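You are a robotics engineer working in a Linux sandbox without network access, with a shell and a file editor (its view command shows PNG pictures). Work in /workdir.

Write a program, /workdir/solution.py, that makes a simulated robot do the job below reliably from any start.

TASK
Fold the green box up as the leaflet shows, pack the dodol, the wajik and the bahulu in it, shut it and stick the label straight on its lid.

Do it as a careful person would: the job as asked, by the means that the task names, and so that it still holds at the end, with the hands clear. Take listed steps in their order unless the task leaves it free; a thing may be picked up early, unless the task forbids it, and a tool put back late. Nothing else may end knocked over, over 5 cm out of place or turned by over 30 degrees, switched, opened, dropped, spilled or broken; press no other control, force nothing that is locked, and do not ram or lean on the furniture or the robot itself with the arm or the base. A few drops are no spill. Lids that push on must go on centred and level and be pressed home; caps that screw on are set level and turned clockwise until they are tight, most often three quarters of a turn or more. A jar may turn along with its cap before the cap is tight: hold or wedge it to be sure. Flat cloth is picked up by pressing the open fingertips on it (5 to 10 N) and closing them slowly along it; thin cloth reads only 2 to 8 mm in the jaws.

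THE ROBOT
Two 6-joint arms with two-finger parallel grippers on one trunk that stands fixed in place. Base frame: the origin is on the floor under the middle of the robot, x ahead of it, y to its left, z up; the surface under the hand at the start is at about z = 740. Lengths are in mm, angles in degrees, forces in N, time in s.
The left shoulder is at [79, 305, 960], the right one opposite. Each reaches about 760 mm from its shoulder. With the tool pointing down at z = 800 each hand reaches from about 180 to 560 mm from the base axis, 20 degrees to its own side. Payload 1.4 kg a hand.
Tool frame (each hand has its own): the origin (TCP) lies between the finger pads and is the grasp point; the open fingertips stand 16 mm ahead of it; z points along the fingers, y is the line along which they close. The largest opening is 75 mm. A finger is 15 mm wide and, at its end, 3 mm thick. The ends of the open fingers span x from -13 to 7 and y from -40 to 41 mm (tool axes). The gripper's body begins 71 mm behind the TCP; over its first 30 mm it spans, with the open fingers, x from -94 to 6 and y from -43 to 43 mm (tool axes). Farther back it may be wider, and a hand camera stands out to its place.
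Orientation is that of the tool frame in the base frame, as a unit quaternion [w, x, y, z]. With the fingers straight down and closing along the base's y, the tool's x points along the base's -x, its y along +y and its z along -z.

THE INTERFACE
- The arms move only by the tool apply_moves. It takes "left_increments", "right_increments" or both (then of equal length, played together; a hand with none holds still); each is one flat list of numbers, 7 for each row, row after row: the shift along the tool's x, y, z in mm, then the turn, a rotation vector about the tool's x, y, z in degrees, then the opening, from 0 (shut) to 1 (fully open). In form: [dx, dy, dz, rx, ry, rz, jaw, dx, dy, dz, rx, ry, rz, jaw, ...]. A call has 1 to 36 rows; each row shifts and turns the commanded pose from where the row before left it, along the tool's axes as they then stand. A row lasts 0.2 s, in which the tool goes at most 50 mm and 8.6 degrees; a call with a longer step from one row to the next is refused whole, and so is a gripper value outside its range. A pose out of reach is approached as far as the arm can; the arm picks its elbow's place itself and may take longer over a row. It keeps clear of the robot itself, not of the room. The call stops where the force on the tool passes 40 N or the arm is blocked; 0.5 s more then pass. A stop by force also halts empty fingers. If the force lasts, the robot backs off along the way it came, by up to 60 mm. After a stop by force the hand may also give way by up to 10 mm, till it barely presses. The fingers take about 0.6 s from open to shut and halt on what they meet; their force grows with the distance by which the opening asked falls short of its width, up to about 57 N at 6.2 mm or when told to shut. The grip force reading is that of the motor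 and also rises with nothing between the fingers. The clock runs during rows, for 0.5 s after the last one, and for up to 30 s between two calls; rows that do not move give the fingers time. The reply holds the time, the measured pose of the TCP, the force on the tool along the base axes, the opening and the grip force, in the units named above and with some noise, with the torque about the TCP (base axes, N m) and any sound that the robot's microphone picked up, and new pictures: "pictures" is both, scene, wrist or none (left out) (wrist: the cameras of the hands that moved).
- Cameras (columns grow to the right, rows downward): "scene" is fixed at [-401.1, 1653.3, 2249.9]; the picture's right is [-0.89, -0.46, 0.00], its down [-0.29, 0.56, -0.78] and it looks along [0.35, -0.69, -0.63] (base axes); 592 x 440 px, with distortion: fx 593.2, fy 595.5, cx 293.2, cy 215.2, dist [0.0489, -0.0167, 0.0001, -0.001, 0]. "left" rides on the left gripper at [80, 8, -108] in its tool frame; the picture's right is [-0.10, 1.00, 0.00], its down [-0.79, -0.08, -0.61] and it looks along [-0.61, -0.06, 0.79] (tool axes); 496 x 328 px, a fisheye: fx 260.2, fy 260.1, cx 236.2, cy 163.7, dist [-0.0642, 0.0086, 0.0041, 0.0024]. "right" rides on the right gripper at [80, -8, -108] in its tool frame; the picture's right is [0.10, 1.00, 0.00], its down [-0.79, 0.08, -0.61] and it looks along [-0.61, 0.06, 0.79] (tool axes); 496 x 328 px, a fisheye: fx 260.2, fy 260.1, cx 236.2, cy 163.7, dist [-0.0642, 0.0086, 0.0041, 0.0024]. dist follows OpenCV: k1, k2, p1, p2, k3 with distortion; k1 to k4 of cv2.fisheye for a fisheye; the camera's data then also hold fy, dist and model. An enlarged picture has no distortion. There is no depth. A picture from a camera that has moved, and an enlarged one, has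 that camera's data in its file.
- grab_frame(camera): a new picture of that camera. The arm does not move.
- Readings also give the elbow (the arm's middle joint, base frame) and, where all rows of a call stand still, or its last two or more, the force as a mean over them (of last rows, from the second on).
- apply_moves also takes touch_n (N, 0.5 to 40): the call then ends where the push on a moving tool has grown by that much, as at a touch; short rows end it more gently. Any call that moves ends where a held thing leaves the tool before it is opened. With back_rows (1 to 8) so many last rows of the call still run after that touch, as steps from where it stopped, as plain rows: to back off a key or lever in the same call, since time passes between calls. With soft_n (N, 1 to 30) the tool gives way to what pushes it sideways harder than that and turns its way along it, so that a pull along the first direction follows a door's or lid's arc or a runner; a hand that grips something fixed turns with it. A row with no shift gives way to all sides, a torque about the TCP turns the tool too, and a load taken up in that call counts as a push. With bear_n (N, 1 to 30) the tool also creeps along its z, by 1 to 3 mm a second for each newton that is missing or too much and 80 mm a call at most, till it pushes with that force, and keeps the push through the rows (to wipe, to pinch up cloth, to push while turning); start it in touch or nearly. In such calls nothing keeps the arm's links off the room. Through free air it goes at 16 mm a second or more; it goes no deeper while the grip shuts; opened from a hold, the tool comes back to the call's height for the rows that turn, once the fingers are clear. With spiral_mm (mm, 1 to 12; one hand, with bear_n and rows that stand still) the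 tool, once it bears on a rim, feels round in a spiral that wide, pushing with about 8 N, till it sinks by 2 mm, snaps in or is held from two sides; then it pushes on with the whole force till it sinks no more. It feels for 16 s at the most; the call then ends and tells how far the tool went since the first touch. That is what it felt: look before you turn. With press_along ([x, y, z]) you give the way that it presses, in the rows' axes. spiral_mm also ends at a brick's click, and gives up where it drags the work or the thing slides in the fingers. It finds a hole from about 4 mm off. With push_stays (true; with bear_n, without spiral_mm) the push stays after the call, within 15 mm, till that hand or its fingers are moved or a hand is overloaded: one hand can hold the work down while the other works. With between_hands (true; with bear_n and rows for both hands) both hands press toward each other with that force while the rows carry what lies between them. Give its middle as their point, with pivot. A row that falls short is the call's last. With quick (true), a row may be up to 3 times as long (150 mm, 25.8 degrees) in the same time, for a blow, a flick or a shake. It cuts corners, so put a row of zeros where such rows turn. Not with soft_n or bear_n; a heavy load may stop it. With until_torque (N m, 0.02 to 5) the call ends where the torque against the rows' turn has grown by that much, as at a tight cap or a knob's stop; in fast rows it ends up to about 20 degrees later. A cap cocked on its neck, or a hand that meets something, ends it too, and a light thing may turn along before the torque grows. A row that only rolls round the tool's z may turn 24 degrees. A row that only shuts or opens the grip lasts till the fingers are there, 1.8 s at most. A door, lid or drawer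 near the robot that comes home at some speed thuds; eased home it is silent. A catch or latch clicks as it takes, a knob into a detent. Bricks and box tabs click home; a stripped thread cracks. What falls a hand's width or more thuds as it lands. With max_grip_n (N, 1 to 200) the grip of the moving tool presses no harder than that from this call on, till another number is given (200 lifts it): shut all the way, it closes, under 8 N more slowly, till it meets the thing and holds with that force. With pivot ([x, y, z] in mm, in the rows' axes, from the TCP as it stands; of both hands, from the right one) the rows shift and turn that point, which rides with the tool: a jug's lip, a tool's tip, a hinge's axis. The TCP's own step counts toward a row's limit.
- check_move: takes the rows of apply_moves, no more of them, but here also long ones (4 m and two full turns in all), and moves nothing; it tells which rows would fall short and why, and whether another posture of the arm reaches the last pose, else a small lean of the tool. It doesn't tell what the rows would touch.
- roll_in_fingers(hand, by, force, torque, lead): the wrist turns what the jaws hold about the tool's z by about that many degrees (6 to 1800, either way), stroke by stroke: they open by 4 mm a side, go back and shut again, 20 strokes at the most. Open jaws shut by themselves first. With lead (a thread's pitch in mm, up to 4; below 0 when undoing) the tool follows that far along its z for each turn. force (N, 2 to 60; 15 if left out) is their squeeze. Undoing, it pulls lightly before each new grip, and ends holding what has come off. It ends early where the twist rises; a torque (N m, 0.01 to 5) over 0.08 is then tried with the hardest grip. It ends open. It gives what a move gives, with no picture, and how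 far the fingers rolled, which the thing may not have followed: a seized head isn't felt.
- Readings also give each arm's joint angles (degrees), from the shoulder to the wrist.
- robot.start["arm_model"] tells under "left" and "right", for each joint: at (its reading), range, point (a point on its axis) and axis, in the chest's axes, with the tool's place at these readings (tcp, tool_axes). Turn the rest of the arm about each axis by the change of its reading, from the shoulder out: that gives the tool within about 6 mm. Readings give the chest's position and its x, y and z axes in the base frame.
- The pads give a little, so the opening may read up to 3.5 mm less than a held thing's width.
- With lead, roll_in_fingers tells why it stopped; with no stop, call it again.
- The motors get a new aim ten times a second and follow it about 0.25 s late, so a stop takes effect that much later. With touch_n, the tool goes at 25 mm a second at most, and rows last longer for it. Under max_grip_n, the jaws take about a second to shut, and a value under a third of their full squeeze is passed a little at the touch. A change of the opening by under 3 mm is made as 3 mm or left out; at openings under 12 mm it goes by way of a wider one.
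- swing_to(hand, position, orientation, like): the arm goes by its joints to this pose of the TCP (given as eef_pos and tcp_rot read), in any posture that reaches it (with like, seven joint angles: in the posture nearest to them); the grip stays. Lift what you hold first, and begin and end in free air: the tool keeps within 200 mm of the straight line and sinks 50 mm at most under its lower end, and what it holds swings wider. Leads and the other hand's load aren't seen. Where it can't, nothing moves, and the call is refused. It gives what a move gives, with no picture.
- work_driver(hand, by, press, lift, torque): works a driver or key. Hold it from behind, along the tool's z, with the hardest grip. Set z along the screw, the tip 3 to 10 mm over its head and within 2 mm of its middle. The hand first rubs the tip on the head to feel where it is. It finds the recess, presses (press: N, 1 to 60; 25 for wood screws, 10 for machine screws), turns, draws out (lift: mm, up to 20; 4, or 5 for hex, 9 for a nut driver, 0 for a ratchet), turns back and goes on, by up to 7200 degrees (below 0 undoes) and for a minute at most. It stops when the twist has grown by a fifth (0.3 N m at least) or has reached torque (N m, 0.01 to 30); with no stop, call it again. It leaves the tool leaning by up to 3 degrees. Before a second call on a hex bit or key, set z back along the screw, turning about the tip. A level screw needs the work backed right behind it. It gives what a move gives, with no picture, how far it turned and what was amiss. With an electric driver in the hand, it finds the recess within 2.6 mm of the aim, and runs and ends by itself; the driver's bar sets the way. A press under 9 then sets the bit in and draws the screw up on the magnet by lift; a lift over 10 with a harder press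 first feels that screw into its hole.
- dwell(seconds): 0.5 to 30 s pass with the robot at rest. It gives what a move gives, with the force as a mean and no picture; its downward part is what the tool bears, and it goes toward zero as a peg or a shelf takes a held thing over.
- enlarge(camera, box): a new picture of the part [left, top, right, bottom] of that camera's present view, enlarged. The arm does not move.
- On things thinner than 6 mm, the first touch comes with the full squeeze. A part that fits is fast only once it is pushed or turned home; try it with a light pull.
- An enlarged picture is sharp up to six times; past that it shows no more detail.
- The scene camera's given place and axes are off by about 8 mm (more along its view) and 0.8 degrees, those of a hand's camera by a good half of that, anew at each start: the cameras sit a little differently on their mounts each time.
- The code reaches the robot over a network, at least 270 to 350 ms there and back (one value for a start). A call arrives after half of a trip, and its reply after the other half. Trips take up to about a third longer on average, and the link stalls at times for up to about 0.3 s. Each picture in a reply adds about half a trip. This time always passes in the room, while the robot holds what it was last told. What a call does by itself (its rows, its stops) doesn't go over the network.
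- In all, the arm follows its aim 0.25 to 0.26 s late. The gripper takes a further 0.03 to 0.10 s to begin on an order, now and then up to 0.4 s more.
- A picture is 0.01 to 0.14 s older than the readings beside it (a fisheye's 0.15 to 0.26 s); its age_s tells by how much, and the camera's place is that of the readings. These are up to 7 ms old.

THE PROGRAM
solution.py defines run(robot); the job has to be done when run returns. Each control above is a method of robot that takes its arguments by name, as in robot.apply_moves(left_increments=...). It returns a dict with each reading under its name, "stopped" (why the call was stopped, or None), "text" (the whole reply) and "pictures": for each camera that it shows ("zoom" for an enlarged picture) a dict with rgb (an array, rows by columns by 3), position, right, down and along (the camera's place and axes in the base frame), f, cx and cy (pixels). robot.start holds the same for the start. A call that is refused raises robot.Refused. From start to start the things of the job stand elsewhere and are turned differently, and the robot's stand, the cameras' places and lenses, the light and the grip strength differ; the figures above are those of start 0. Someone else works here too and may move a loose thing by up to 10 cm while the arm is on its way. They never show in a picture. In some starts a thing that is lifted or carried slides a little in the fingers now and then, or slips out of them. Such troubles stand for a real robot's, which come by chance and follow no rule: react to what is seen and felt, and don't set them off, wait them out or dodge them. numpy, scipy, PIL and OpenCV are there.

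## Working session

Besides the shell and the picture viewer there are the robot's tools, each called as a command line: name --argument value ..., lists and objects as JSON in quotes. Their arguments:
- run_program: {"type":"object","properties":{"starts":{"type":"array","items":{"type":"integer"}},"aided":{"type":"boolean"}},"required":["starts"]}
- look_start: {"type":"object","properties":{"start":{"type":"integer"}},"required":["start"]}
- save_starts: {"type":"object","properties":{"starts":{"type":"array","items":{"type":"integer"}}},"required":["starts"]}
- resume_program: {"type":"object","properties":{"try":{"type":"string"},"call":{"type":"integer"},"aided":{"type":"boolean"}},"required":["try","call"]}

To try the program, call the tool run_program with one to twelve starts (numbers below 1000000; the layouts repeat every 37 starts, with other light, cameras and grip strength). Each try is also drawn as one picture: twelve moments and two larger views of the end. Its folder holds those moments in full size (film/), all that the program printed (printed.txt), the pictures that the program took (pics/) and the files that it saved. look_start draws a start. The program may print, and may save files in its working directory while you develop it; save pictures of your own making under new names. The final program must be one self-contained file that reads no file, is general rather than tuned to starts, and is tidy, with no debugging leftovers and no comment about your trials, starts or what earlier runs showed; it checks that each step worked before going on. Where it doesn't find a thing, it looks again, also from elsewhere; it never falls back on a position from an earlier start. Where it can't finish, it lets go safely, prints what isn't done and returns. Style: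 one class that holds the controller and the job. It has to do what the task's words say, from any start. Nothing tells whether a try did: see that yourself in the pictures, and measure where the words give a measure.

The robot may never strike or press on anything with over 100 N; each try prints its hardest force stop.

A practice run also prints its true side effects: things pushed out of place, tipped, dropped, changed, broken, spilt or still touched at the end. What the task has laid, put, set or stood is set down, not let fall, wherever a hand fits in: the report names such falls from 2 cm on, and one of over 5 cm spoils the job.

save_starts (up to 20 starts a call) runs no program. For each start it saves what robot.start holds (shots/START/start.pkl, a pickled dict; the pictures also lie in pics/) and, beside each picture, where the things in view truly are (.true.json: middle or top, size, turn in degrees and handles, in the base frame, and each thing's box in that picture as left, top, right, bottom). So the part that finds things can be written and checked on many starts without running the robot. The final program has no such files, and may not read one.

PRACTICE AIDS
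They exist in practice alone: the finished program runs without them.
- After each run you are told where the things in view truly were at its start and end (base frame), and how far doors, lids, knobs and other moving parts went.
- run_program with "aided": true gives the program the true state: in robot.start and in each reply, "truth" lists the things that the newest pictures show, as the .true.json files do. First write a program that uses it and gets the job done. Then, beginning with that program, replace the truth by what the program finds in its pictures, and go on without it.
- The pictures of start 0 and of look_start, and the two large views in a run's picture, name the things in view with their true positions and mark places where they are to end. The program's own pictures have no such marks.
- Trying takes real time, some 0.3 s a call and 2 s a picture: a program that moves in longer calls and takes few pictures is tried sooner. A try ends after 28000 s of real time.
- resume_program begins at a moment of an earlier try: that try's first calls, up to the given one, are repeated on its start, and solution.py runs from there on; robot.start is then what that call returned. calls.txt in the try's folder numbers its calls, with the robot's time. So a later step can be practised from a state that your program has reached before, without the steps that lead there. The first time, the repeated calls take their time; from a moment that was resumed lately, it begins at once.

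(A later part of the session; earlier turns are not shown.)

```bash
cd /workdir; python3 blk.py runs/028_start13 'roll' '[lr]iw|[lr]wt|[lr]ow' 2 | cut -c1-200
```

```text
=== roll left by left t=778 cost -72 along [3 4 -8] box [464 -57 -102]
[239] over t=793 | l tip[-96 2 49] err[-4 -2 -5] F[-0 0 2] w66 g1 | r tip[130 -5 4] err[4 -5 2] F[1 -4 24] w44 g0 B464,-62,741,-103,0 liw=102 low=89 lwt=8 riw=25 rwt=0.6
STOPPED stopped in row 13 (left hand): the held thing left the tool;
[242] down t=800 | l tip[-90 7 41] err[1 1 21] F[-0 -4 14] w16 g31 | r tip[130 -3 4] err[4 -3 2] F[1 -3 24 ] w45 g0 B464,-65,741,-103,0 liw=123 low=90 lwt=36 riw=25 rwt=0.6
[244] squeeze t=802 | l tip[-92 8 41] err[2 2 22] F[-0 -4 16 ] w13 g47 | r tip[130 -3 4] err[4 -3 2] F[0 -2 23] w45 g0 B464,-65,741,-103,0 liw=124 low=90 lwt=41 riw=25 rwt=0.6
[246] still t=808 | l tip[-93 8 40] err[1 2 21] F[-0 -3 12] w11 g33 B464,-65,741,-103,0 liw=123 low=90 lwt=47 riw=25 rwt=0.6
[247] again t=811 | l tip[-95 9 32 ] err[-0 3 13] F[0 -2 9] w8 g54 B465,-65,741,-103,0 liw=123 low=90 lwt=55 riw=25 rwt=0.6
[248] light t=815 | l tip[-94 9 27] err[0 3 8] F[0 -0 5] w9 g14 B465,-65,741,-103,0 liw=122 low=90 lwt=54 riw=25 rwt=0.6
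[249] pushed t=818 | l tip[-95 7 13] err[-0 2 -5] F[1 0 14 ] w9 g11 B465,-64,741,-103,0 liw=120 low=90 lwt=58 riw=25 rwt=0.6
[250] hard t=820 | l tip[-95 7 12] err[-0 1 -6] F[0 -0 15] w8 g54 B465,-64,741,-103,0 liw=120 low=90 lwt=59 riw=25 rwt=0.6
[251] out t=822 | l tip[-97 8 14] err[0 2 -4] F[8 4 8] w9 g56 B465,-62,743,-103,1 liw=121 low=90 lwt=58 riw=25 row=-3 rwt=2.9
[252] in t=825 | l tip[-94 7 13] err[-2 1 -5] F[-6 -4 9] w9 g56 B465,-62,742,-103,0 liw=119 low=90 lwt=60 riw=25 rwt=1.4
[253] top t=829 | l tip[-96 -0 29] err[-1 -6 -11] F[4 0 -8] w9 g56 B464,-62,751,-103,5 liw=121 low=90 lwt=58 riw=25 row=5 rwt=1.3
[254] leave t=831 | l tip[-93 2 87] err[1 -3 -6] F[-1 -0 -0] w30 g0 | r tip[127 -3 4] err[1 -3 2] F[1 -1 23] w44 g0 B464,-62,749,-103,5 liw=74 low=78 lwt=33 riw=25 row=4 rwt=1.3
look left [258] [464 -54 -102 ] NEW front=80(77)~0 lfe=72(79)~1 lbe=75(79)~2 lo=50(51)~0 0.5s
=== roll left by left t=836 cost -71 along [3 4 -8] box [464 -54 -102 ]
[263] over t=851 | l tip[-98 8 52] err[-6 2 -4] F[0 0 -0] w65 g0 | r tip[153 -9 3] err[5 -3 2] F[1 -3 26] w0 g44 B465,-61,742,-103,0 liw=79 low=76 lwt=36 riw=25 rwt=1.3
[265] down t=855 | l tip[-79 8 49] err[12 2 27] F[-1 -3 15] w37 g45 | r tip[153 -9 3] err[5 -3 2] F[0 -1 23] w0 g44 B465,-61,741,-103,0 liw=124 low=91 lwt=-6 riw=25 rwt=1.3
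[267] squeeze t=858 | l tip[-95 11 40] err[-0 4 20] F[-0 -2 10] w9 g55 | r tip[153 -9 3] err[5 -3 2] F[1 -3 25] w0 g43 B466,-61,741,-103,0 liw=127 low=90 lwt=47 riw=25 rwt=1.3
[269] still t=864 | l tip[-96 11 39 ] err[-1 4 18] F[-0 -2 13] w8 g56 B466,-61,741,-103,0 liw=122 low=90 lwt=57 riw=25 rwt=1.3
[270] again t=867 | l tip[-96 3 12] err[-2 -2 -7] F[0 1 4 ] w8 g56 B466,-61,741,-103,0 liw=122 low=90 lwt=56 riw=25 rwt=1.3
STOPPED left hand out of reach, approached as far as the arm can row 1 (row 1: the arm can't take that pose from this posture; short by 0.0 mm and 4.0 degrees)
ANCHOR left False [-0. 0.4 0.1 1.8 0.9 0.9] 1.3999999999999773
look left [278] [445 -45 -107] NEW front=80(84)~2 back=82(78)~1 lfe=72(82)~2 lbe=75(89)~1 lo=52(89)~1 rbe=71(68)~2 0.5s
INSPECT True {'left back ear': (75, 89), 'left outer': (52, 89)}
END Over()
[278] end t=881.2 B444,-52,741,-109,0 liw=75.2 lwt=30.3 riw=25.9 row=0.7 rwt=1.0
```

```bash
cd /workdir; cat src/01_const.py; sed -n 1,60p src/20_vision.py; python3 - <<'E'
import pickle
d=pickle.load(open('runs/028_start13/ck20_call258.pkl','rb'))
for k,v in d[2].items():
    if 'green' in k and ('left' in k or k=='green box' or 'lid' in k): print(k,v)
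E
```

```text
# The blank, lying flat. Each panel: its parent, the way in which it extends from its crease,
# the crease's distance from the middle along that way, and its outline from crease end to crease end.
HALF_CARD = 1.5
FLOOR_X, FLOOR_Y, WALL = 98.3, 54.1, 63.1
EAR = [(95, 57), (143, 58), (147, 62), (147, 100), (122, 114), (95, 115.2)]
MIDDLE_PANELS = {
    "front": ("floor", -Y, 54.1, [(-97, -54.1), (-97, -117.3), (-11, -117.3), (-7.5, -109.5), (0, -106.5),
                                  (7.5, -109.5), (11, -117.3), (97, -117.3), (97, -54.1)]),
    "back": ("floor", Y, 54.1, [(97, 54.1), (97, 117.2), (-97, 117.2), (-97, 54.1)]),
    "lid": ("back", Y, 117.2, [(88, 117.2), (88, 221.8), (-88, 221.8), (-88, 117.2)]),
    "tuck": ("lid", Y, 221.8, [(83.5, 221.8), (83.5, 262), (81, 271), (75, 277), (67, 280), (-67, 280),
                               (-75, 277), (-81, 271), (-83.5, 262), (-83.5, 221.8)]),
}
SIDE_PANELS = {
    "front ear": ("front", 95, [(x, -y) for x, y in EAR[::-1]]),
    "back ear": ("back", 95, EAR),
    "outer": ("floor", 98.3, [(98.3, -55.5), (161.3, -55.5), (161.3, 55.5), (98.3, 55.5)]),
    "top": ("outer", 161.3, [(161.3, -53.5), (168.1, -53.5), (168.1, 53.5), (161.3, 53.5)]),
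    "inner": ("top", 168.1, [(168.1, -51.5), (232, -49), (232, 49), (168.1, 51.5)]),
    "wing": ("lid", 87, [(87, 118), (100, 123), (115, 132), (130, 146), (143.5, 165), (143.5, 197), (87, 216.8)]),
}
SLOT = [(89, 17), (89, 39.5), (94, 39.5), (94, 17), (89, 17)]

# The sweets in the order of packing, with the hues of their wrappers (0 is red, 1 yellow), and the things' sizes.
SWEETS = {"dodol": (0.15, 0.55), "wajik": (0.55, 1.0), "bahulu": (-0.3, 0.15)}
SWEET, FEEDER, LABEL = np.array([46.0, 85, 18]), np.array([118.0, 120, 75]), np.array([60.0, 80])

# The left gripper's outline as its camera sees it when it is open, from the fingertips.
GRIPPER_OUTLINE = [
    [(6.5, -62, -75), (7.4, -61.1, -71.3), (7.4, -55.1, -56.6), (7.1, -47.6, -38), (6.7, -44.4, -28.9),
     (6, -40.2, -1.3), (6, -37.5, -1.3), (-7.3, -37.5, -1.6), (-37.1, -37.5, -44.1), (-48.4, -37.5, -60.8)],
    [(-36.4, 37.5, -47.6), (-8.8, 37.5, -3.4), (6, 37.5, -1.3), (6, 40.2, -1.3), (7.2, 44.4, -29.9),
     (7.6, 49.8, -44), (7.1, 59.8, -67), (6.4, 60.6, -80.6)],
    [(2.3, -17.9, -88.6), (2.3, -1, -88.6)],
    [(8.4, 3.1, -81.7), (8.5, 21, -81.7)],
]

# For each joint: how far its motor and its gear give (degrees per N m), and its dead band from friction.
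SOFTNESS = 1 / np.radians([80, 80, 80, 10, 10, 10])
GIVE = np.array([0.1, 0.03, 0.04, 0.25, 0.55, 0.4])
DEAD_BAND = np.array([0.22, 0.9, 0.62, 0.63, 0.48, 0.5])
# How far the fingertips may be told beyond what they press on before the robot takes the arm for blocked.
LONGEST_LAG = 98.0
# What is learnt about an arm: joint offsets, pose of its base, pose of its camera, give under load.
ARM_MEAN = np.r_[np.zeros(18), 0, 0, -0.1, 0.6, 0.9, 0]
ARM_SPREAD = np.r_[np.full(6, 3.0), 1, 1, 1, 15, 15, 8, 0.4, 0.4, 0.4, 4, 4, 6, 0.01, 0.2, 0.3, 0.5, 0.5, 0.5]
LOOK_NOISE = np.r_[np.full(3, 0.15), np.full(3, 0.7)]
PLATE = (np.array([-150, -600, 801]), np.array([151, 600, 864]))

# A crease: its stiffness (N mm per degree and mm of length), the share of a bend that stays, the bend
# that springs back whole, and the time in which that part sets too while the bend is held.
CREASE, SET_SHARE, YIELD, CREEP = 0.013, 0.6, 15.0, 10.0
# Flaps that are lifted off the table: their length, and where along the crease they can be taken.
FLAPS = {"front": (63.2, (-72, -45, 45, 72)), "tuck": (58.2, (-48, 0, 48)),
         **{f"{h} inner": (60.0, (0,)) for h in HANDS}, **{f"{h} wing": (56.5, (181 * SIDE[h],)) for h in HANDS}}
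HOLD, PINCH_HOLD, LEVER_PRESS, PINCH_PRESS, SWEET_GRIP, TWIST = 15.0, 7.0, 19.0, 3.8, 4.0, 450.0
FLAP_TIME, WALL_TIME = 14, 18
# Grips on a sweet: how far the hand leans along it, and how far from its middle it is taken.
GRIP_LEANS, GRIP_OFFSETS = (0, 14, -14, 24, -24, 31, -31, 42, -42, 55, -55), (0, 8, -8, 15, -15, 26, -26)
# How far from the label's middle the fingertips hold it and how far it follows them as they leave; the middle of the shut lid's top.
LABEL_GRIP, LABEL_DRAG, LID = 23.0, 3.0, np.array([0, 1.8, WALL + 2 * HALF_CARD])


class Snag(Exception):
    """A step that did not go as planned."""


def to(goal=None, **more):
    """A waypoint: goal (pose of the fingertips), force, at (where it acts), jaw, step, rows, angles (of the box)."""
    return dict(more, goal=goal)


def aimed(along, x):
    """The turn of a hand with its fingers along a way and its camera toward x."""
    along = unit(along)
    x = unit(x - along * dot(along, np.asarray(x, float))[..., None])
    return np.stack(np.broadcast_arrays(x, np.cross(along, x), along), -1)


def placed(turn, place, at=(0, 0, 0)):
    """The pose with this turn that puts the hand's point `at` on a place."""
    return pose(turn, place) @ shift(-np.asarray(at, float))


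def choices(*lists):
    """All the combinations of some values, as one array for each list."""
    return [v.ravel() for v in np.meshgrid(*(np.asarray(v) for v in lists), indexing="ij")]


def uprights(tilts=(14, 28)):
    """Turns of a hand that points more or less down, and their tilts."""
    tilt, way, roll = choices((0, *tilts), range(0, 360, 45), range(0, 360, 45))
    tilt, way, roll = (v[(tilt > 0) | (way == 0)] for v in (tilt, way, roll))
    return spin(np.c_[cos(way), sin(way), 0 * way], tilt) @ spin(Z, roll) @ spin(Y, 180), tilt


def block(place, size):
    return place, size * (-0.5, -0.5, 0), size * (0.5, 0.5, 1)


def box_distance(points, low, high):
    gap = np.maximum(low - points, points - high)
    return norm(np.maximum(gap, 0)) + np.minimum(gap.max(-1), 0)


class Packer:
    """The controller of the two arms, and the job."""

    # ---------------------------------------------------------------- the box's shape

    def build_blank(self):
        """The panels, and points along their cut edges and creases."""
        table = dict(MIDDLE_PANELS)
        for h in HANDS:
            for name, (parent, crease, outline) in SIDE_PANELS.items():
                table[f"{h} {name}"] = (f"{h} {parent}" if parent in SIDE_PANELS else parent, -SIDE[h] * X, crease,
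                                        (np.array(outline) * (-SIDE[h], 1))[::-SIDE[h]])
        floor = np.array([(-1, -1), (1, -1), (1, 1), (-1, 1)]) * (FLOOR_X, FLOOR_Y)
        self.panels = {"floor": SimpleNamespace(parent=None, outline=floor, line=["floor"])}
        for name, (parent, way, crease, outline) in table.items():
            self.panels[name] = SimpleNamespace(
                parent=parent, way=way, hinge=way * crease + Z * HALF_CARD, axis=np.cross(way, Z),
                outline=np.array(outline, float), line=self.panels[parent].line + [name])
        names = list(self.panels)
        lines = [("floor", "floor", (np.array(SLOT) * (sx, sy))[::sx * sy]) for sx in (1, -1) for sy in (1, -1)]
        for name, panel in self.panels.items():
            hull = cv2.convexHull(panel.outline.astype(np.float32))[:, 0]
            panel.normals = unit(np.roll(hull, -1, 0) - hull) @ [[0, -1], [1, 0]]
            panel.limits = dot(panel.normals, hull)
            panel.length = norm(panel.outline[0] - panel.outline[-1])
            if panel.parent:
                lines += [(name, name, panel.outline[[-1, 0]]), (panel.parent, name, panel.outline[[0, -1]])]
            if panel.parent and name not in ("back", "lid"):
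                lines.append((name, "floor", panel.outline))
        rows = []
        for name, crease, line in lines:
            points, ways = dotted(line, 5.0)
            for point, way in zip(points, ways):
                inside = [p for p in self.panels.values() if p.parent == name and crease == "floor"
                          and abs(point @ p.way[:2] - p.hinge @ p.way) < 2.5]
                if not inside or name == "floor":
                    rows.append((*point, way[1], -way[0], names.index(name), names.index(crease)))
        rows = np.array(rows)
        self.edges = SimpleNamespace(points=np.c_[rows[:, :2], np.full(len(rows), HALF_CARD)],
                                     normals=np.c_[rows[:, 2:4], np.zeros(len(rows))],
                                     panel=rows[:, 4].astype(int), crease=rows[:, 5].astype(int))
        self.moved_by = np.array([[other in panel.line[1:] for other in names] for panel in self.panels.values()])

    def folded(self, angles=None):
        """Each panel's motion from the flat blank to its place at these crease angles."""
        angles = {**self.angles, **(angles or {})}
        poses = {"floor": np.eye(4)}
        for name, panel in list(self.panels.items())[1:]:
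            poses[name] = poses[panel.parent] @ swing(panel.hinge, panel.axis, angles[name])
        return poses

    @property
    def box(self):
        return planar(*self.box_places[-1])

    def hidden(self, eye, points, poses, balls):
        """Which points (box frame) the box itself or an arm hides from the eye."""
        sights = points - eye
        length = norm(sights)
        out = np.zeros(len(points), bool)
        for panel, place in zip(self.panels.values(), poses):
            start, ways = carry(inv(place), eye), sights @ place[:3, :3]
green box {'name': 'green box', 'centre': [465.0, -61.0, 741.0], 'size': [196.0, 108.0, 3.0], 'yaw': -103.0, 'tilt': 0, 'foot_top_z': [740.0, 743.0]}
green box lid {'name': 'green box lid', 'centre': [541.0, -83.0, 855.0], 'moves': 'turns', 'axis': [-0.24, -0.97, 0.0], 'pivot': [530.0, -81.0, 803.0], 'now': -0.3, 'shut_open': [90.0, 0.0]}
green box right lid wing {'name': 'green box right lid wing', 'centre': [518.0, -188.0, 854.0], 'handles': [[515.0, -211.0, 864.0]], 'moves': 'turns', 'axis': [-0.24, 0.06, -0.97], 'pivot': [524.0, -165.0, 852.0], 'now': 1.2, 'shut_open': [90.0, 0.0]}
green box left lid wing {'name': 'green box left lid wing', 'centre': [568.0, 27.0, 854.0], 'handles': [[576.0, 48.0, 864.0]], 'moves': 'turns', 'axis': [0.24, -0.06, 0.97], 'pivot': [563.0, 4.0, 852.0], 'now': 0.6, 'shut_open': [90.0, 0.0]}
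green box left back ear {'name': 'green box left back ear', 'centre': [521.0, 28.0, 775.0], 'handles': [[504.0, 36.0, 774.0]], 'moves': 'turns', 'axis': [0.16, -0.04, 0.99], 'pivot': [543.0, 19.0, 773.0], 'now': 78.8, 'shut_open': [90.0, 0.0]}
green box left front ear {'name': 'green box left front ear', 'centre': [451.0, 44.0, 775.0], 'handles': [[470.0, 44.0, 774.0]], 'moves': 'turns', 'axis': [0.16, -0.04, -0.99], 'pivot': [427.0, 45.0, 773.0], 'now': 78.7, 'shut_open': [90.0, 0.0]}
green box left outer wall {'name': 'green box left outer wall', 'centre': [490.0, 55.0, 766.0], 'moves': 'turns', 'axis': [0.98, -0.22, 0.0], 'pivot': [486.0, 35.0, 741.0], 'now': 50.6, 'shut_open': [90.0, 0.0]}
green box left wall top {'name': 'green box left wall top', 'centre': [495.0, 74.0, 794.0], 'moves': 'turns', 'axis': [0.98, -0.22, 0.0], 'pivot': [495.0, 74.0, 790.0], 'now': 33.6, 'shut_open': [90.0, 0.0]}
green box left inner wall {'name': 'green box left inner wall', 'centre': [489.0, 47.0, 809.0], 'handles': [[484.0, 26.0, 818.0]], 'moves': 'turns', 'axis': [0.98, -0.22, 0.0], 'pivot': [495.0, 75.0, 797.0], 'now': 72.6, 'shut_open': [90.0, 0.0]}
```

```bash
cd /workdir; for n in 0 2 3 5 7 9 15 21; do echo "-- $n"; python3 blk.py runs/028_start$n 'roll' 'liw|lwt|low|riw|rwt|row|fw|bw|[lr][fb]e' 1 | grep -E '===|hard|top|light' | sed 's/|.*B/ B/' | cut -c1-170; done; ls runs/028_start13/pics | tail -30
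```

```text
-- 0
=== roll left by left t=805 cost -74 along [3 4 -8] box [372 132 -126]
[260] light t=850  B379,134,741,-126,0 lbe=90 lfe=90 liw=121 low=90 lwt=57 rbe=76 rfe=76 riw=22.0
[262] hard t=855  B379,134,741,-126,0 lbe=89 lfe=89 liw=119 low=90 lwt=59 rbe=76 rfe=76 riw=22.0
[265] top t=864  B378,137,745,-126,2 lbe=89 lfe=89 liw=122 low=90 lwt=56 rbe=76 rfe=76 riw=22 row=2.1
-- 2
=== roll left by left t=884 cost -72 along [3 4 -8] box [412 -154 -116]
STOPPED stopped in row 3 (right hand): the force on the tool passed its limit at 42 N (the readings are from after the stop);
-- 3
=== roll left by left t=920 cost -72 along [3 4 -8] box [441 -10 -100]
STOPPED stopped in row 7 (left hand): the held thing left the tool;
[299] light t=962  B444,-4,741,-99,0 lbe=89 lfe=89 liw=122 low=90 lwt=51 rbe=77 rfe=76 riw=18.4
[301] hard t=967  B444,-4,741,-99,0 lbe=89 lfe=89 liw=121 low=90 lwt=57 rbe=77 rfe=76 riw=18.4
[304] top t=976  B442,4,744,-99,2 lbe=89 lfe=89 liw=122 low=90 lwt=56 rbe=77 rfe=76 riw=18 row=1.5
-- 5
=== roll left by left t=946 cost -75 along [3 4 -8] box [414 51 -124]
[337] light t=983  B421,52,741,-124,0 lbe=89 lfe=89 liw=122 low=90 lwt=50 rbe=72 rfe=77 riw=23.2
[339] hard t=988  B421,52,741,-124,0 lbe=89 lfe=89 liw=121 low=90 lwt=58 rbe=72 rfe=77 riw=23.2
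[342] top t=997  B420,54,744,-123,2 lbe=89 lfe=89 liw=122 low=90 lwt=57 rbe=72 rfe=77 riw=23 row=1 rwt=0.7
-- 7
=== roll left by left t=1019 cost -72 along [3 4 -8] box [386 -184 -96]
-- 9
=== roll right by right t=855 cost -59 along [-4 2 -8] box [306 -18 -85]
-- 15
=== roll left by left t=914 cost -75 along [3 4 -8] box [465 36 -110 ]
STOPPED stopped in row 7 (left hand): the held thing left the tool;
[287] light t=950  B467,20,741,-111,0 lbe=90 lfe=89 liw=121 low=90 lwt=57 rbe=72 rfe=76 riw=24 rwt=0.9
[289] hard t=955  B467,20,741,-111,0 lbe=90 lfe=89 liw=120 low=90 lwt=58 rbe=72 rfe=76 riw=24 rwt=0.9
[292] top t=963  B468,21,742,-111,0 lbe=89 lfe=89 liw=122 low=90 lwt=56 rbe=72 rfe=76 riw=24 rwt=0.9
-- 21
=== roll left by left t=745 cost -70 along [4 2 -8] box [427 -62 -58]
[264] light t=784  B423,-58,741,-57,0 lbe=89 lfe=89 liw=114 low=89 lwt=36 rbe=76 rfe=61 riw=27 rwt=0.6
[266] hard t=790  B423,-58,742,-57,0 lbe=89 lfe=89 liw=124 low=90 lwt=55 rbe=76 rfe=61 riw=27 rwt=0.6
[269] top t=798  B423,-57,752,-58,1 lbe=89 lfe=89 liw=123 low=90 lwt=55 rbe=76 rfe=61 riw=27 row=-6 rwt=7.4
266_left.json
266_left.png
272_zoom.json
272_zoom.png
277_zoom.json
277_zoom.png
279_left.json
279_left.png
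281_left.json
281_left.png
285_zoom.json
285_zoom.png
288_zoom.json
288_zoom.png
290_zoom.json
290_zoom.png
301_zoom.json
301_zoom.png
304_left.json
304_left.png
306_left.json
306_left.png
311_zoom.json
311_zoom.png
313_zoom.json
313_zoom.png
315_zoom.json
315_zoom.png
325_left.json
325_left.png
```

```bash
cd /workdir; python3 - <<'E'
import re,glob
for f in ['runs/028_start13','runs/028_start0','runs/028_start3']:
    print(f); title=''
    for l in open(f+'/out.txt'):
        if l.startswith('==='): title=l[4:40]
        m=re.match(r'\[(\d+)\] (\w+) t=([\d.]+)',l)
        if m and re.search('left inner|raise left|roll left',title):
            g=lambda k:(re.search(' '+k+r'=([-\d.]+)',l) or [0,'-'])[1]
            print('  ',title[:26],m[2],m[3],'low',g('low'),'top',g('lwt'),'in',g('liw'), (re.search(r'w[\d.]+ g[\d.]+',l) or [''])[0])
E
```

```text
runs/028_start13
   lever left inner by left t near 294.6 low - top - in - w75.0 g0
   lever left inner by left t press 299.7 low - top - in - w67.9 g12
   lever left inner by left t lift 308.0 low - top 3.1 in 46.8 w61.3 g6
   lever left inner by left t leave 320.0 low - top - in 24.5 w74.6 g0
   fold left inner from 56 to pinch 730.0 low - top 2.1 in 47.8 w2.7 g26
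   fold left inner from 56 to over 732.9 low - top 4.0 in 107.2 w2.4 g24
   fold left inner from 56 to back 735.7 low - top - in 54.6 w2.4 g24
   fold left inner from 56 to leave 738.2 low - top - in 54.1 w34.4 g0
   raise left by left t=741.0 pinch 761.1 low - top 5.6 in 84.8 w2.0 g56
   raise left by left t=741.0 over 764.8 low 75.1 top 1.9 in 46.4 w2.2 g56
   raise left by left t=741.0 leave 775.5 low 49.7 top - in 53.7 w34.2 g0
   roll left by left t=778.2  over 793.5 low 89.5 top 8.7 in 102.2 w66.2 g1
   roll left by left t=778.2  down 800.0 low 90.2 top 36.2 in 123.1 w16.7 g31
   roll left by left t=778.2  squeeze 802.3 low 90.4 top 41.3 in 124.0 w13.7 g47
   roll left by left t=778.2  still 808.8 low 90.4 top 47.8 in 123.6 w11.2 g33
   roll left by left t=778.2  again 811.7 low 90.5 top 55.4 in 123.5 w8.3 g54
   roll left by left t=778.2  light 815.5 low 90.4 top 54.7 in 122.5 w9.8 g14
   roll left by left t=778.2  pushed 818.4 low 90.4 top 58.8 in 120.7 w9.1 g11
   roll left by left t=778.2  hard 820.6 low 90.4 top 59.1 in 120.5 w8.3 g54
   roll left by left t=778.2  out 822.8 low 90.3 top 58.5 in 121.0 w9.2 g56
   roll left by left t=778.2  in 825.3 low 90.4 top 60.4 in 119.3 w9.1 g56
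   roll left by left t=778.2  top 829.4 low 90.4 top 58.2 in 121.3 w9.0 g56
   roll left by left t=778.2  leave 831.8 low 78.8 top 33.8 in 74.2 w30.1 g0
   roll left by left t=836.4  over 851.5 low 76.3 top 36.2 in 79.3 w65.9 g0
   roll left by left t=836.4  down 855.6 low 91.9 top -6.7 in 124.9 w37.7 g45
   roll left by left t=836.4  squeeze 858.1 low 90.6 top 47.5 in 127.1 w9.7 g55
   roll left by left t=836.4  still 864.6 low 90.5 top 57.4 in 122.0 w8.0 g56
   roll left by left t=836.4  again 867.9 low 90.4 top 56.9 in 122.5 w8.3 g56
   roll left by left t=836.4  end 881.2 low - top 30.3 in 75.2 
runs/028_start0
   lever left inner by left t near 92.4 low - top - in - w75.0 g0
   lever left inner by left t press 97.4 low - top 0.7 in - w69.3 g17
   lever left inner by left t lift 105.7 low - top 8.2 in 43.8 w61.7 g5
   lever left inner by left t leave 117.5 low - top - in 26.2 w74.5 g0
   fold left inner from 56 to pinch 759.6 low - top 4.5 in 46.5 w2.7 g13
   fold left inner from 56 to over 762.7 low - top 7.8 in 102.8 w2.7 g12
   fold left inner from 56 to back 765.3 low - top - in 54.6 w2.7 g12
   fold left inner from 56 to leave 767.8 low - top - in 52.2 w33.6 g0
   raise left by left t=771.1 pinch 789.4 low 6.9 top 5.0 in 78.2 w2.1 g57
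   raise left by left t=771.1 over 792.9 low 91.0 top -1.2 in 10.9 w2.1 g57
   raise left by left t=771.1 leave 803.4 low 50.8 top 0.9 in 37.6 w34.0 g0
   roll left by left t=805.9  over 830.6 low 90.4 top 11.5 in 93.3 w66.1 g1
   roll left by left t=805.9  down 835.0 low 90.3 top 36.1 in 124.1 w17.0 g29
   roll left by left t=805.9  squeeze 837.3 low 90.4 top 44.3 in 124.2 w12.6 g45
   roll left by left t=805.9  still 843.6 low 90.5 top 55.3 in 123.4 w8.2 g57
   roll left by left t=805.9  again 846.9 low 90.4 top 55.7 in 123.6 w8.2 g54
   roll left by left t=805.9  light 850.7 low 90.4 top 57.2 in 121.9 w8.8 g15
   roll left by left t=805.9  pushed 853.5 low 90.4 top 59.3 in 120.3 w8.8 g14
   roll left by left t=805.9  hard 855.5 low 90.4 top 59.8 in 119.7 w8.8 g14
   roll left by left t=805.9  out 857.8 low 90.3 top 59.5 in 120.1 w9.4 g57
   roll left by left t=805.9  in 860.3 low 90.4 top 61.7 in 118.0 w9.2 g57
   roll left by left t=805.9  top 864.3 low 90.4 top 56.5 in 122.8 w8.4 g54
   roll left by left t=805.9  leave 866.7 low 51.4 top 34.4 in 72.2 w30.2 g0
   roll left by left t=871.6  over 896.2 low 75.1 top 37.0 in 78.1 w65.7 g0
   roll left by left t=871.6  down 900.1 low 90.3 top 52.5 in 120.4 w14.3 g1
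   roll left by left t=871.6  squeeze 902.4 low 90.4 top 57.0 in 122.4 w8.4 g43
   roll left by left t=871.6  still 908.7 low 90.4 top 57.6 in 121.9 w8.4 g44
   roll left by left t=871.6  again 911.7 low 90.5 top 56.5 in 122.9 w8.2 g57
   roll left by left t=871.6  light 915.7 low 90.4 top 59.4 in 120.1 w8.8 g12
   roll left by left t=871.6  pushed 918.6 low 90.4 top 60.7 in 118.9 w8.8 g12
   roll left by left t=871.6  hard 920.6 low 90.4 top 61.1 in 118.5 w8.8 g12
   roll left by left t=871.6  out 922.8 low 90.3 top 60.3 in 119.3 w9.4 g57
   roll left by left t=871.6  in 925.2 low 90.4 top 64.6 in 115.2 w9.2 g57
   roll left by left t=871.6  top 929.3 low 90.4 top 56.6 in 122.7 w8.4 g57
   roll left by left t=871.6  leave 931.7 low 51.3 top 35.7 in 72.2 w30.2 g0
   roll left by left t=871.6  end 942.7 low 51.3 top 35.7 in 72.2 
runs/028_start3
   lever left inner by right  near 114.9 low - top - in - w74.9 g0
   lever left inner by right  press 120.0 low - top 1.1 in - w67.4 g8
   lever left inner by right  lift 128.8 low - top - in 48.6 w56.6 g8
   lever left inner by right  leave 140.6 low - top -0.6 in 22.5 w74.6 g0
   fold left inner from 56 to pinch 878.5 low - top 1.9 in 48.7 w2.2 g56
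   fold left inner from 56 to over 880.6 low - top 3.3 in 89.9 w1.9 g56
   fold left inner from 56 to back 882.8 low - top -0.7 in 54.7 w1.9 g56
   fold left inner from 56 to leave 885.3 low - top -0.6 in 44.3 w34.1 g0
   raise left by left t=885.3 pinch 903.8 low 4.9 top 7.6 in 78.2 w1.9 g55
   raise left by left t=885.3 over 907.3 low 90.5 top - in 30.0 w2.2 g56
   raise left by left t=885.3 leave 918.1 low 50.1 top - in 40.1 w34.1 g0
   roll left by left t=920.8  over 940.9 low 89.8 top 11.1 in 96.3 w66.0 g0
   roll left by left t=920.8  down 947.0 low 90.3 top 30.9 in 124.6 w16.8 g33
   roll left by left t=920.8  squeeze 949.5 low 90.4 top 37.8 in 124.3 w13.9 g50
   roll left by left t=920.8  still 956.0 low 90.4 top 44.5 in 123.7 w11.8 g38
   roll left by left t=920.8  again 958.9 low 90.5 top 54.6 in 123.6 w8.6 g40
   roll left by left t=920.8  light 962.4 low 90.4 top 51.7 in 122.2 w12.0 g10
   roll left by left t=920.8  pushed 965.3 low 90.4 top 56.5 in 121.8 w9.8 g13
   roll left by left t=920.8  hard 967.4 low 90.4 top 57.6 in 121.9 w8.4 g56
   roll left by left t=920.8  out 969.7 low 90.4 top 57.9 in 121.6 w9.1 g56
   roll left by left t=920.8  in 972.2 low 90.4 top 59.7 in 119.9 w9.1 g56
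   roll left by left t=920.8  top 976.3 low 90.4 top 56.7 in 122.7 w8.2 g56
   roll left by left t=920.8  leave 978.8 low - top 33.1 in 72.7 w30.0 g0
   roll left by left t=988.6  over 1004.3 low 75.8 top 35.6 in 79.4 w66.5 g0
   roll left by left t=988.6  down 1010.0 low 90.4 top 49.8 in 122.5 w13.9 g2
   roll left by left t=988.6  squeeze 1012.5 low 90.5 top 56.7 in 122.7 w8.2 g56
   roll left by left t=988.6  still 1019.0 low 90.4 top 57.6 in 121.9 w8.2 g56
   roll left by left t=988.6  again 1022.3 low 90.4 top 57.1 in 122.4 w8.4 g56
   roll left by left t=988.6  light 1026.1 low 90.4 top 59.4 in 120.2 w8.9 g12
   roll left by left t=988.6  pushed 1029.0 low 90.3 top 61.2 in 118.5 w9.1 g12
   roll left by left t=988.6  hard 1031.1 low 90.3 top 62.0 in 117.7 w9.1 g13
   roll left by left t=988.6  out 1033.4 low 90.2 top 62.3 in 117.5 w9.4 g56
   roll left by left t=988.6  in 1036.0 low 90.4 top 64.6 in 115.3 w8.9 g56
   roll left by left t=988.6  top 1040.1 low 90.4 top 59.0 in 120.5 w9.1 g56
   roll left by left t=988.6  leave 1042.6 low - top 36.1 in 72.8 w30.0 g0
   roll left by left t=988.6  end 1049.8 low 50.4 top 36.1 in 72.8 
```

```bash
cd /workdir; ls runs/028_start13/z*.png runs/028_start0/z*.png; python3 mont.py v/m.png 3 1.3 runs/028_start13/z0240.png runs/028_start13/z0243.png runs/028_start13/z0245.png runs/028_start13/z0255.png runs/028_start13/z0266.png runs/028_start13/z0268.png
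```

```text
runs/028_start0/z0239.png
runs/028_start0/z0244.png
runs/028_start0/z0253.png
runs/028_start0/z0255.png
runs/028_start0/z0257.png
runs/028_start0/z0267.png
runs/028_start0/z0277.png
runs/028_start0/z0279.png
runs/028_start0/z0281.png
runs/028_start0/z0291.png
runs/028_start13/z0227.png
runs/028_start13/z0232.png
runs/028_start13/z0240.png
runs/028_start13/z0243.png
runs/028_start13/z0245.png
runs/028_start13/z0255.png
runs/028_start13/z0264.png
runs/028_start13/z0266.png
runs/028_start13/z0268.png
```

View /workdir/v/m.png

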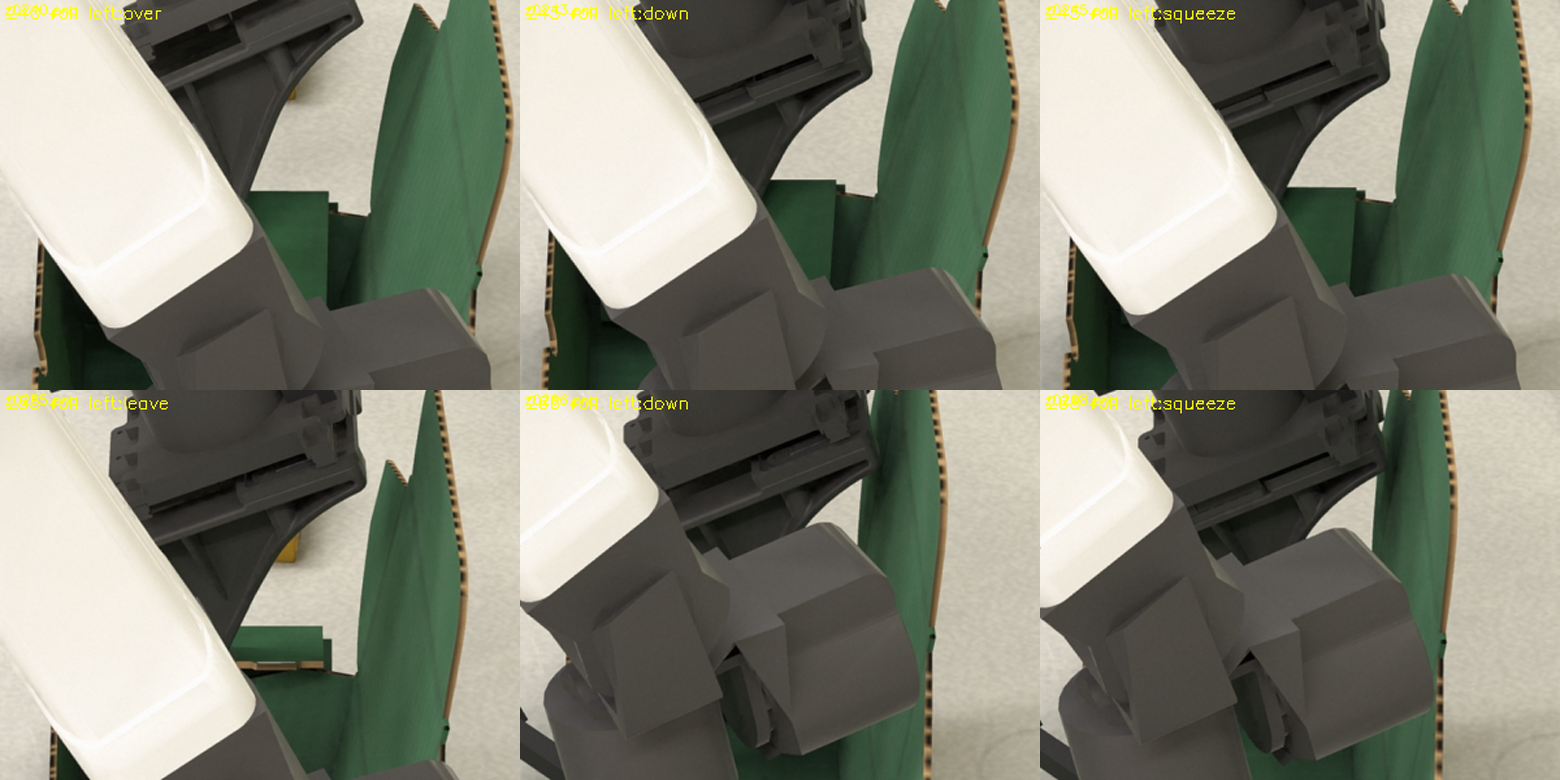

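```bash
cd /workdir; cat src/10_arm.py
```

```text
    def __init__(self, robot):
        self.robot = robot
        self.reply = robot.start
        self.arms = {h: self.read_arm(h) for h in HANDS}
        self.build_blank()
        self.build_gripper()
        self.angles = dict.fromkeys(self.panels, 0.0)
        self.unsure = dict.fromkeys(list(self.panels)[1:], 0.2)
        self.box_places = []
        self.touched = True
        self.looks = []
        self.obstacles = {}
        self.things = {}
        self.packed = {}
        self.failures = {}
        self.table_edge = 0.0
        self.random = np.random.default_rng(0)
        for h in HANDS:
            self.resync(h)

    # ---------------------------------------------------------------- kinematics

    def read_arm(self, h):
        model = self.robot.start["arm_model"][h]
        used = [0, 1, 3, 4, 5, 6]
        chest = np.array(self.robot.start["chest position"]).round(-1)
        a = SimpleNamespace(at=np.array(model["at"])[used], range=np.array(model["range"])[used],
                            points=np.array(model["point"])[used] + chest,
                            axes=unit(np.array(model["axis"])[used]))
        a.tool = pose(Rotation.from_matrix(np.transpose(model["tool_axes"])).as_matrix(),
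                      model["tcp"] + chest) @ shift(0, 0, TIP)
        a.cross = np.cross(np.eye(3), a.axes[:, None])
        a.wrist = a.points[5] + a.axes[5] * dot(a.points[4] - a.points[5], a.axes[5])
        a.ahead = np.cross(a.axes[1], Z) * np.sign(dot(np.cross(a.axes[1], Z), a.points[1] - a.points[0]))
        a.mount = inv(self.read_pose(h)) @ camera_pose(self.robot.start["pictures"][h])
        a.learnt, a.mean, a.weight = ARM_MEAN.copy(), ARM_MEAN.copy(), np.diag(ARM_SPREAD ** -2.0)
        a.jaw, a.load, a.white = self.reply[h + "_grip_width"], 0, None
        a.told, a.adrift = self.read_pose(h), False
        return a

    def read_pose(self, h):
        w, x, y, z = self.reply[h + "_tcp_rot"]
        return pose(Rotation.from_quat([x, y, z, w]).as_matrix(), self.reply[h + "_eef_pos"]) @ shift(0, 0, TIP)

    @staticmethod
    def chain(a, q):
        """Fingertip poses, joint points and joint axes for rows of joint angles."""
        turn, place = np.broadcast_to(np.eye(3), q.shape[:-1] + (3, 3)), np.zeros(3)
        s, c = sin(q - a.at)[..., None, None], cos(q - a.at)[..., None, None]
        points, axes = [], []
        for i, k in enumerate(a.cross):
            axes.append(turn @ a.axes[i])
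            points.append(turn @ a.points[i] + place)
            turn = turn @ (np.eye(3) + s[..., i, :, :] * k + (1 - c[..., i, :, :]) * (k @ k))
            place = points[-1] - turn @ a.points[i]
        return pose(turn, place) @ a.tool, np.stack(points, -2), np.stack(axes, -2)

    def solve(self, a, goal):
        """Joint angles for fingertip poses, and how many degrees they stay within the arm's reach."""
        def signed(u, v, axis):
            return np.degrees(np.arctan2(dot(np.cross(u, v), axis), dot(u, v) - dot(u, axis) * dot(v, axis)))

        def flat(v, ahead=a.ahead):
            return dot(v, ahead) + 1j * v[..., 2]

        wrist = goal[..., :3, :3] @ carry(inv(a.tool), a.wrist) + goal[..., :3, 3]
        ahead = unit((wrist - a.points[0]) * (1, 1, 0))
        roll = goal[..., :3, :3] @ (a.tool[:3, :3].T @ a.axes[5])
        pitch = np.angle(flat(roll, ahead) / flat(a.axes[5]))
        upper, fore = flat(a.points[2] - a.points[1]), flat(a.points[3] - a.points[2])
        reach = (flat(wrist - a.points[0], ahead) - flat(a.points[1] - a.points[0])
                 - flat(a.wrist - a.points[3]) * np.exp(1j * pitch))
        inner = (abs(reach) ** 2 - abs(upper) ** 2 - abs(fore) ** 2) / (2 * abs(upper * fore))
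        elbow = -np.arccos(np.clip(inner, -1, 1)) - np.angle(fore / upper)
        shoulder = np.angle(reach / (upper + fore * np.exp(1j * elbow)))
        sense = a.axes[1:4] @ np.cross(a.ahead, Z)
        q = np.zeros(goal.shape[:-2] + (6,)) + a.at
        q[..., 0] += signed(a.ahead, ahead, a.axes[0])
        q[..., 1:4] += np.degrees(np.stack([shoulder, elbow, pitch - shoulder - elbow], -1)) * np.sign(sense)
        q[..., 3] = wrap(q[..., 3])
        axes = self.chain(a, q)[2]
        q[..., 4] += signed(axes[..., 5, :], roll, axes[..., 4, :])
        tool, _, axes = self.chain(a, q)
        q[..., 5] = wrap(q[..., 5] + signed(tool[..., :3, 0], goal[..., :3, 0], axes[..., 5, :]))
        spare = np.minimum(q - a.range[:, 0], a.range[:, 1] - q).min(-1)
        return q, np.minimum(np.minimum(spare, 162 - q[..., 2]), (0.89 - inner) * 150)

    def torques(self, a, q, force=None, at=None):
        """Joint torques (N m): of the arm's own weight, or of a force at a point of the hand."""
        tool, points, axes = self.chain(a, q)
        if force is not None:
            point = (tool[..., :3, :3] @ at[..., None])[..., 0] + tool[..., :3, 3]
            return dot(np.cross(point[..., None, :] - points, force[..., None, :]), axes) / 1000
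        masses = ((1.2, points[..., 1:3, :].mean(-2), 1), (1.0, points[..., 2:4, :].mean(-2), 2),
                  (0.4, points[..., 4, :], 3), (1.0, carry(tool, (-40, 0, -126)), 5))
        return sum(dot(np.cross(centre[..., None, :] - points, -9.81 * mass * Z), axes) * (np.arange(6) <= link)
                   for mass, centre, link in masses) / 1000

    @staticmethod
    def base(a, learnt):
        return shift(a.points[0]) @ motion(learnt[6:12]) @ shift(-a.points[0])

    def true_pose(self, a, q, learnt):
        """Where the fingertips truly are when the motors of the unloaded arm read q."""
        return self.base(a, learnt) @ self.chain(a, q + learnt[:6] + learnt[18:] * self.torques(a, q))[0]

    def motor_angles(self, h, goal):
        """The readings at which the fingertips truly are at these poses, and the reach to spare."""
        a = self.arms[h]
        true, spare = self.solve(a, inv(self.base(a, a.learnt)) @ goal)
        q = true - a.learnt[:6]
        q = q - a.learnt[18:] * self.torques(a, q)
        return q, np.minimum(spare, np.minimum(q - a.range[:, 0], a.range[:, 1] - q).min(-1))

    def joints(self, h):
        """The joint angles as read, less what the arm gives under the force that it exerts."""
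        a = self.arms[h]
        return self.solve(a, self.read_pose(h))[0] - GIVE * a.push

    def where(self, h):
        """The true pose of the fingertips now."""
        return self.true_pose(self.arms[h], self.joints(h), self.arms[h].learnt)

    def width(self, h):
        return self.reply[h + "_grip_width"]

    # ---------------------------------------------------------------- moving

    def resync(self, h):
        """Takes the hand's present pose for its aim."""
        a = self.arms[h]
        a.effort, a.push, a.sense = np.zeros(7), np.zeros(6), np.zeros(6)
        a.q, a.goal = self.joints(h), self.where(h)

    def anchor(self, h):
        """Tells a free hand an absolute pose, since a call that fell short leaves its commanded pose in doubt."""
        a, (place, turn, joints) = self.arms[h], (self.reply[h + key] for key in ("_eef_pos", "_tcp_rot", "_joint angles"))
        with suppress(self.robot.Refused):
            told = self.read_pose(h)
            self.reply = self.robot.swing_to(hand=h, position=list(place), orientation=list(turn), like=list(joints))
            a.told, a.adrift = told, False

    def expand(self, h, ways, step):
        """Rows (pose, effort, jaw) that lead the hand through the waypoints. An effort is force, at and twist."""
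        a = self.arms[h]
        goal, effort, jaw, rows = a.goal, a.effort, a.jaw, []
        for way in ways if isinstance(ways, list) else [ways]:
            way = way if isinstance(way, dict) else to(way)
            end = goal if way["goal"] is None else way["goal"]
            end_effort = np.r_[way.get("force", effort[:3]), way.get("at", effort[3:6]),
                               way.get("twist", 0 if "force" in way else effort[6])]
            turn, line = six(inv(goal) @ end)[:3], end[:3, 3] - goal[:3, 3]
            if abs(way.get("jaw", jaw) - jaw) >= 3 or way.get("jaw") in (0, OPEN):
                jaw = way["jaw"]
            landing = -line[2] / 6 * (end[2, 3] - abs(end[2, 1]) * jaw / 2 < TABLE + 12)
            n = max(way.get("rows", 1), int(np.ceil(max(norm(line) / way.get("step", step), norm(turn) / 7.5, landing) - 1e-6)))
            for t in np.arange(1, n + 1) / n:
                rows.append((pose(goal[:3, :3] @ spin(turn, t), goal[:3, 3] + line * t), effort + (end_effort - effort) * t, jaw))
            goal, effort = end, end_effort
        return rows

    def move(self, plans, step=30, **options):
        """Leads one hand or both through their waypoints, allowing for friction and for the soft joints."""
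        plans = {h: self.expand(h, ways, step) for h, ways in plans.items()}
        solved = {}
        for h, rows in plans.items():
            a = self.arms[h]
            goals, efforts, _ = map(np.array, zip(*rows))
            q, spare = self.motor_angles(h, goals)
            if spare.min() < -1.5:
                raise Snag(f"the {h} hand can't reach there")
            tips, _, axes = self.chain(a, q)
            pushes = self.torques(a, q, efforts[:, :3], efforts[:, 3:6]) + axes[..., 2] * efforts[:, 6:] / 1000
            lag = norm((self.chain(a, q + pushes * (SOFTNESS + GIVE))[0] - tips)[:, :3, 3])
            solved[h] = q, pushes * LONGEST_LAG / np.maximum(lag, LONGEST_LAG)[:, None]
        orders = {}
        for h, (q, pushes) in solved.items():
            a, orders[h] = self.arms[h], []
            for angles, a.push, (a.goal, a.effort, a.jaw) in zip(q, pushes, plans[h]):
                a.q, a.sense = angles, np.clip(a.sense + (angles - a.q) / 0.25, -1, 1)
                orders[h].append(self.order(a))
        self.send(orders, **options)

    @staticmethod
    def order(a):
        """The joint angles and the opening that an arm has to be told."""
        return a.q + DEAD_BAND * a.sense + a.push * (SOFTNESS + GIVE), 0 if a.load else a.jaw

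    def settle(self, *hands, times=2, within=1.0):
        """Nudges the joints that friction has left off their aim."""
        for _ in range(times):
            orders = {}
            for h in hands:
                a = self.arms[h]
                if norm(a.goal[:3, 3] - self.where(h)[:3, 3]) < within:
                    continue
                off = a.q - self.joints(h)
                further = np.where(off * a.sense > 0, a.sense + off / DEAD_BAND, np.sign(off))
                a.sense = np.where(abs(off) > (0.08, 0.08, 0.08, 0.2, 0.2, 0.3), further, a.sense)
                orders[h] = [self.order(a)]
            if orders:
                self.send(orders)

    def send(self, orders, **options):
        """Plays rows of joint angles and openings. A flap that shifts in the fingers halts a call, which is then taken up again."""
        orders = {**{h: [self.order(a)] for h, a in self.arms.items() if a.push.any()}, **orders}
        count, aims, done = max(map(len, orders.values())), {}, 0
        for h, order in orders.items():
            a, (q, jaws) = self.arms[h], zip(*order, *order[-1:] * (count - len(order)))
            aims[h] = self.chain(a, np.clip(q, a.range[:, 0] + 0.4, a.range[:, 1] - 0.4))[0], jaws
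        while done < count:
            rows, reached = {h: [] for h in aims}, []
            while done < count:
                steps = {h: six(shift(0, 0, TIP) @ inv(self.arms[h].told) @ aims[h][0][done] @ shift(0, 0, -TIP)) for h in aims}
                n = 1 + int(max(max(norm(step[:3]) / 8.5, norm(step[3:]) / 49) for step in steps.values()))
                if len(reached) + n > 36:
                    break
                for h, (poses, jaws) in aims.items():
                    parts = motion(steps[h] * np.arange(n + 1)[:, None] / n)
                    rows[h] += [[*d[3:], *d[:3], min(jaws[done] / OPEN, 1)] for d in six(inv(parts[:-1]) @ parts[1:])]
                    self.arms[h].told = poses[done]
                reached, done = reached + [done] * n, done + 1
            self.reply = self.robot.apply_moves(**{h + "_increments": np.ravel(r).tolist() for h, r in rows.items()}, **options)
            fault = self.reply["stopped"] or next((k + str(v) for k, v in self.reply.items() if "out of reach" in k), "")
            row = re.search(r"row (\d+).*held thing left", fault)
            for h in aims if fault else ():
                a = self.arms[h]
                a.told, a.adrift = (self.read_pose(h), False) if self.reply["stopped"] else (a.told, True)
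            if row and not any(self.arms[h].load for h in aims):
                done = min(reached[min(int(row[1]), len(reached) - 1)], count - 1)
            elif fault:
                for h in aims:
                    self.resync(h)
                raise Snag("the arm stopped: " + fault)

    def await_jaws(self, h):
        """Gives closing fingers the time to meet what is between them."""
        for _ in range(5):
            before = self.width(h)
            self.send({h: [self.order(self.arms[h])]})
            if before - self.width(h) < 0.5:
                return

    def wait(self, seconds):
        self.reply = self.robot.dwell(seconds=seconds)
```

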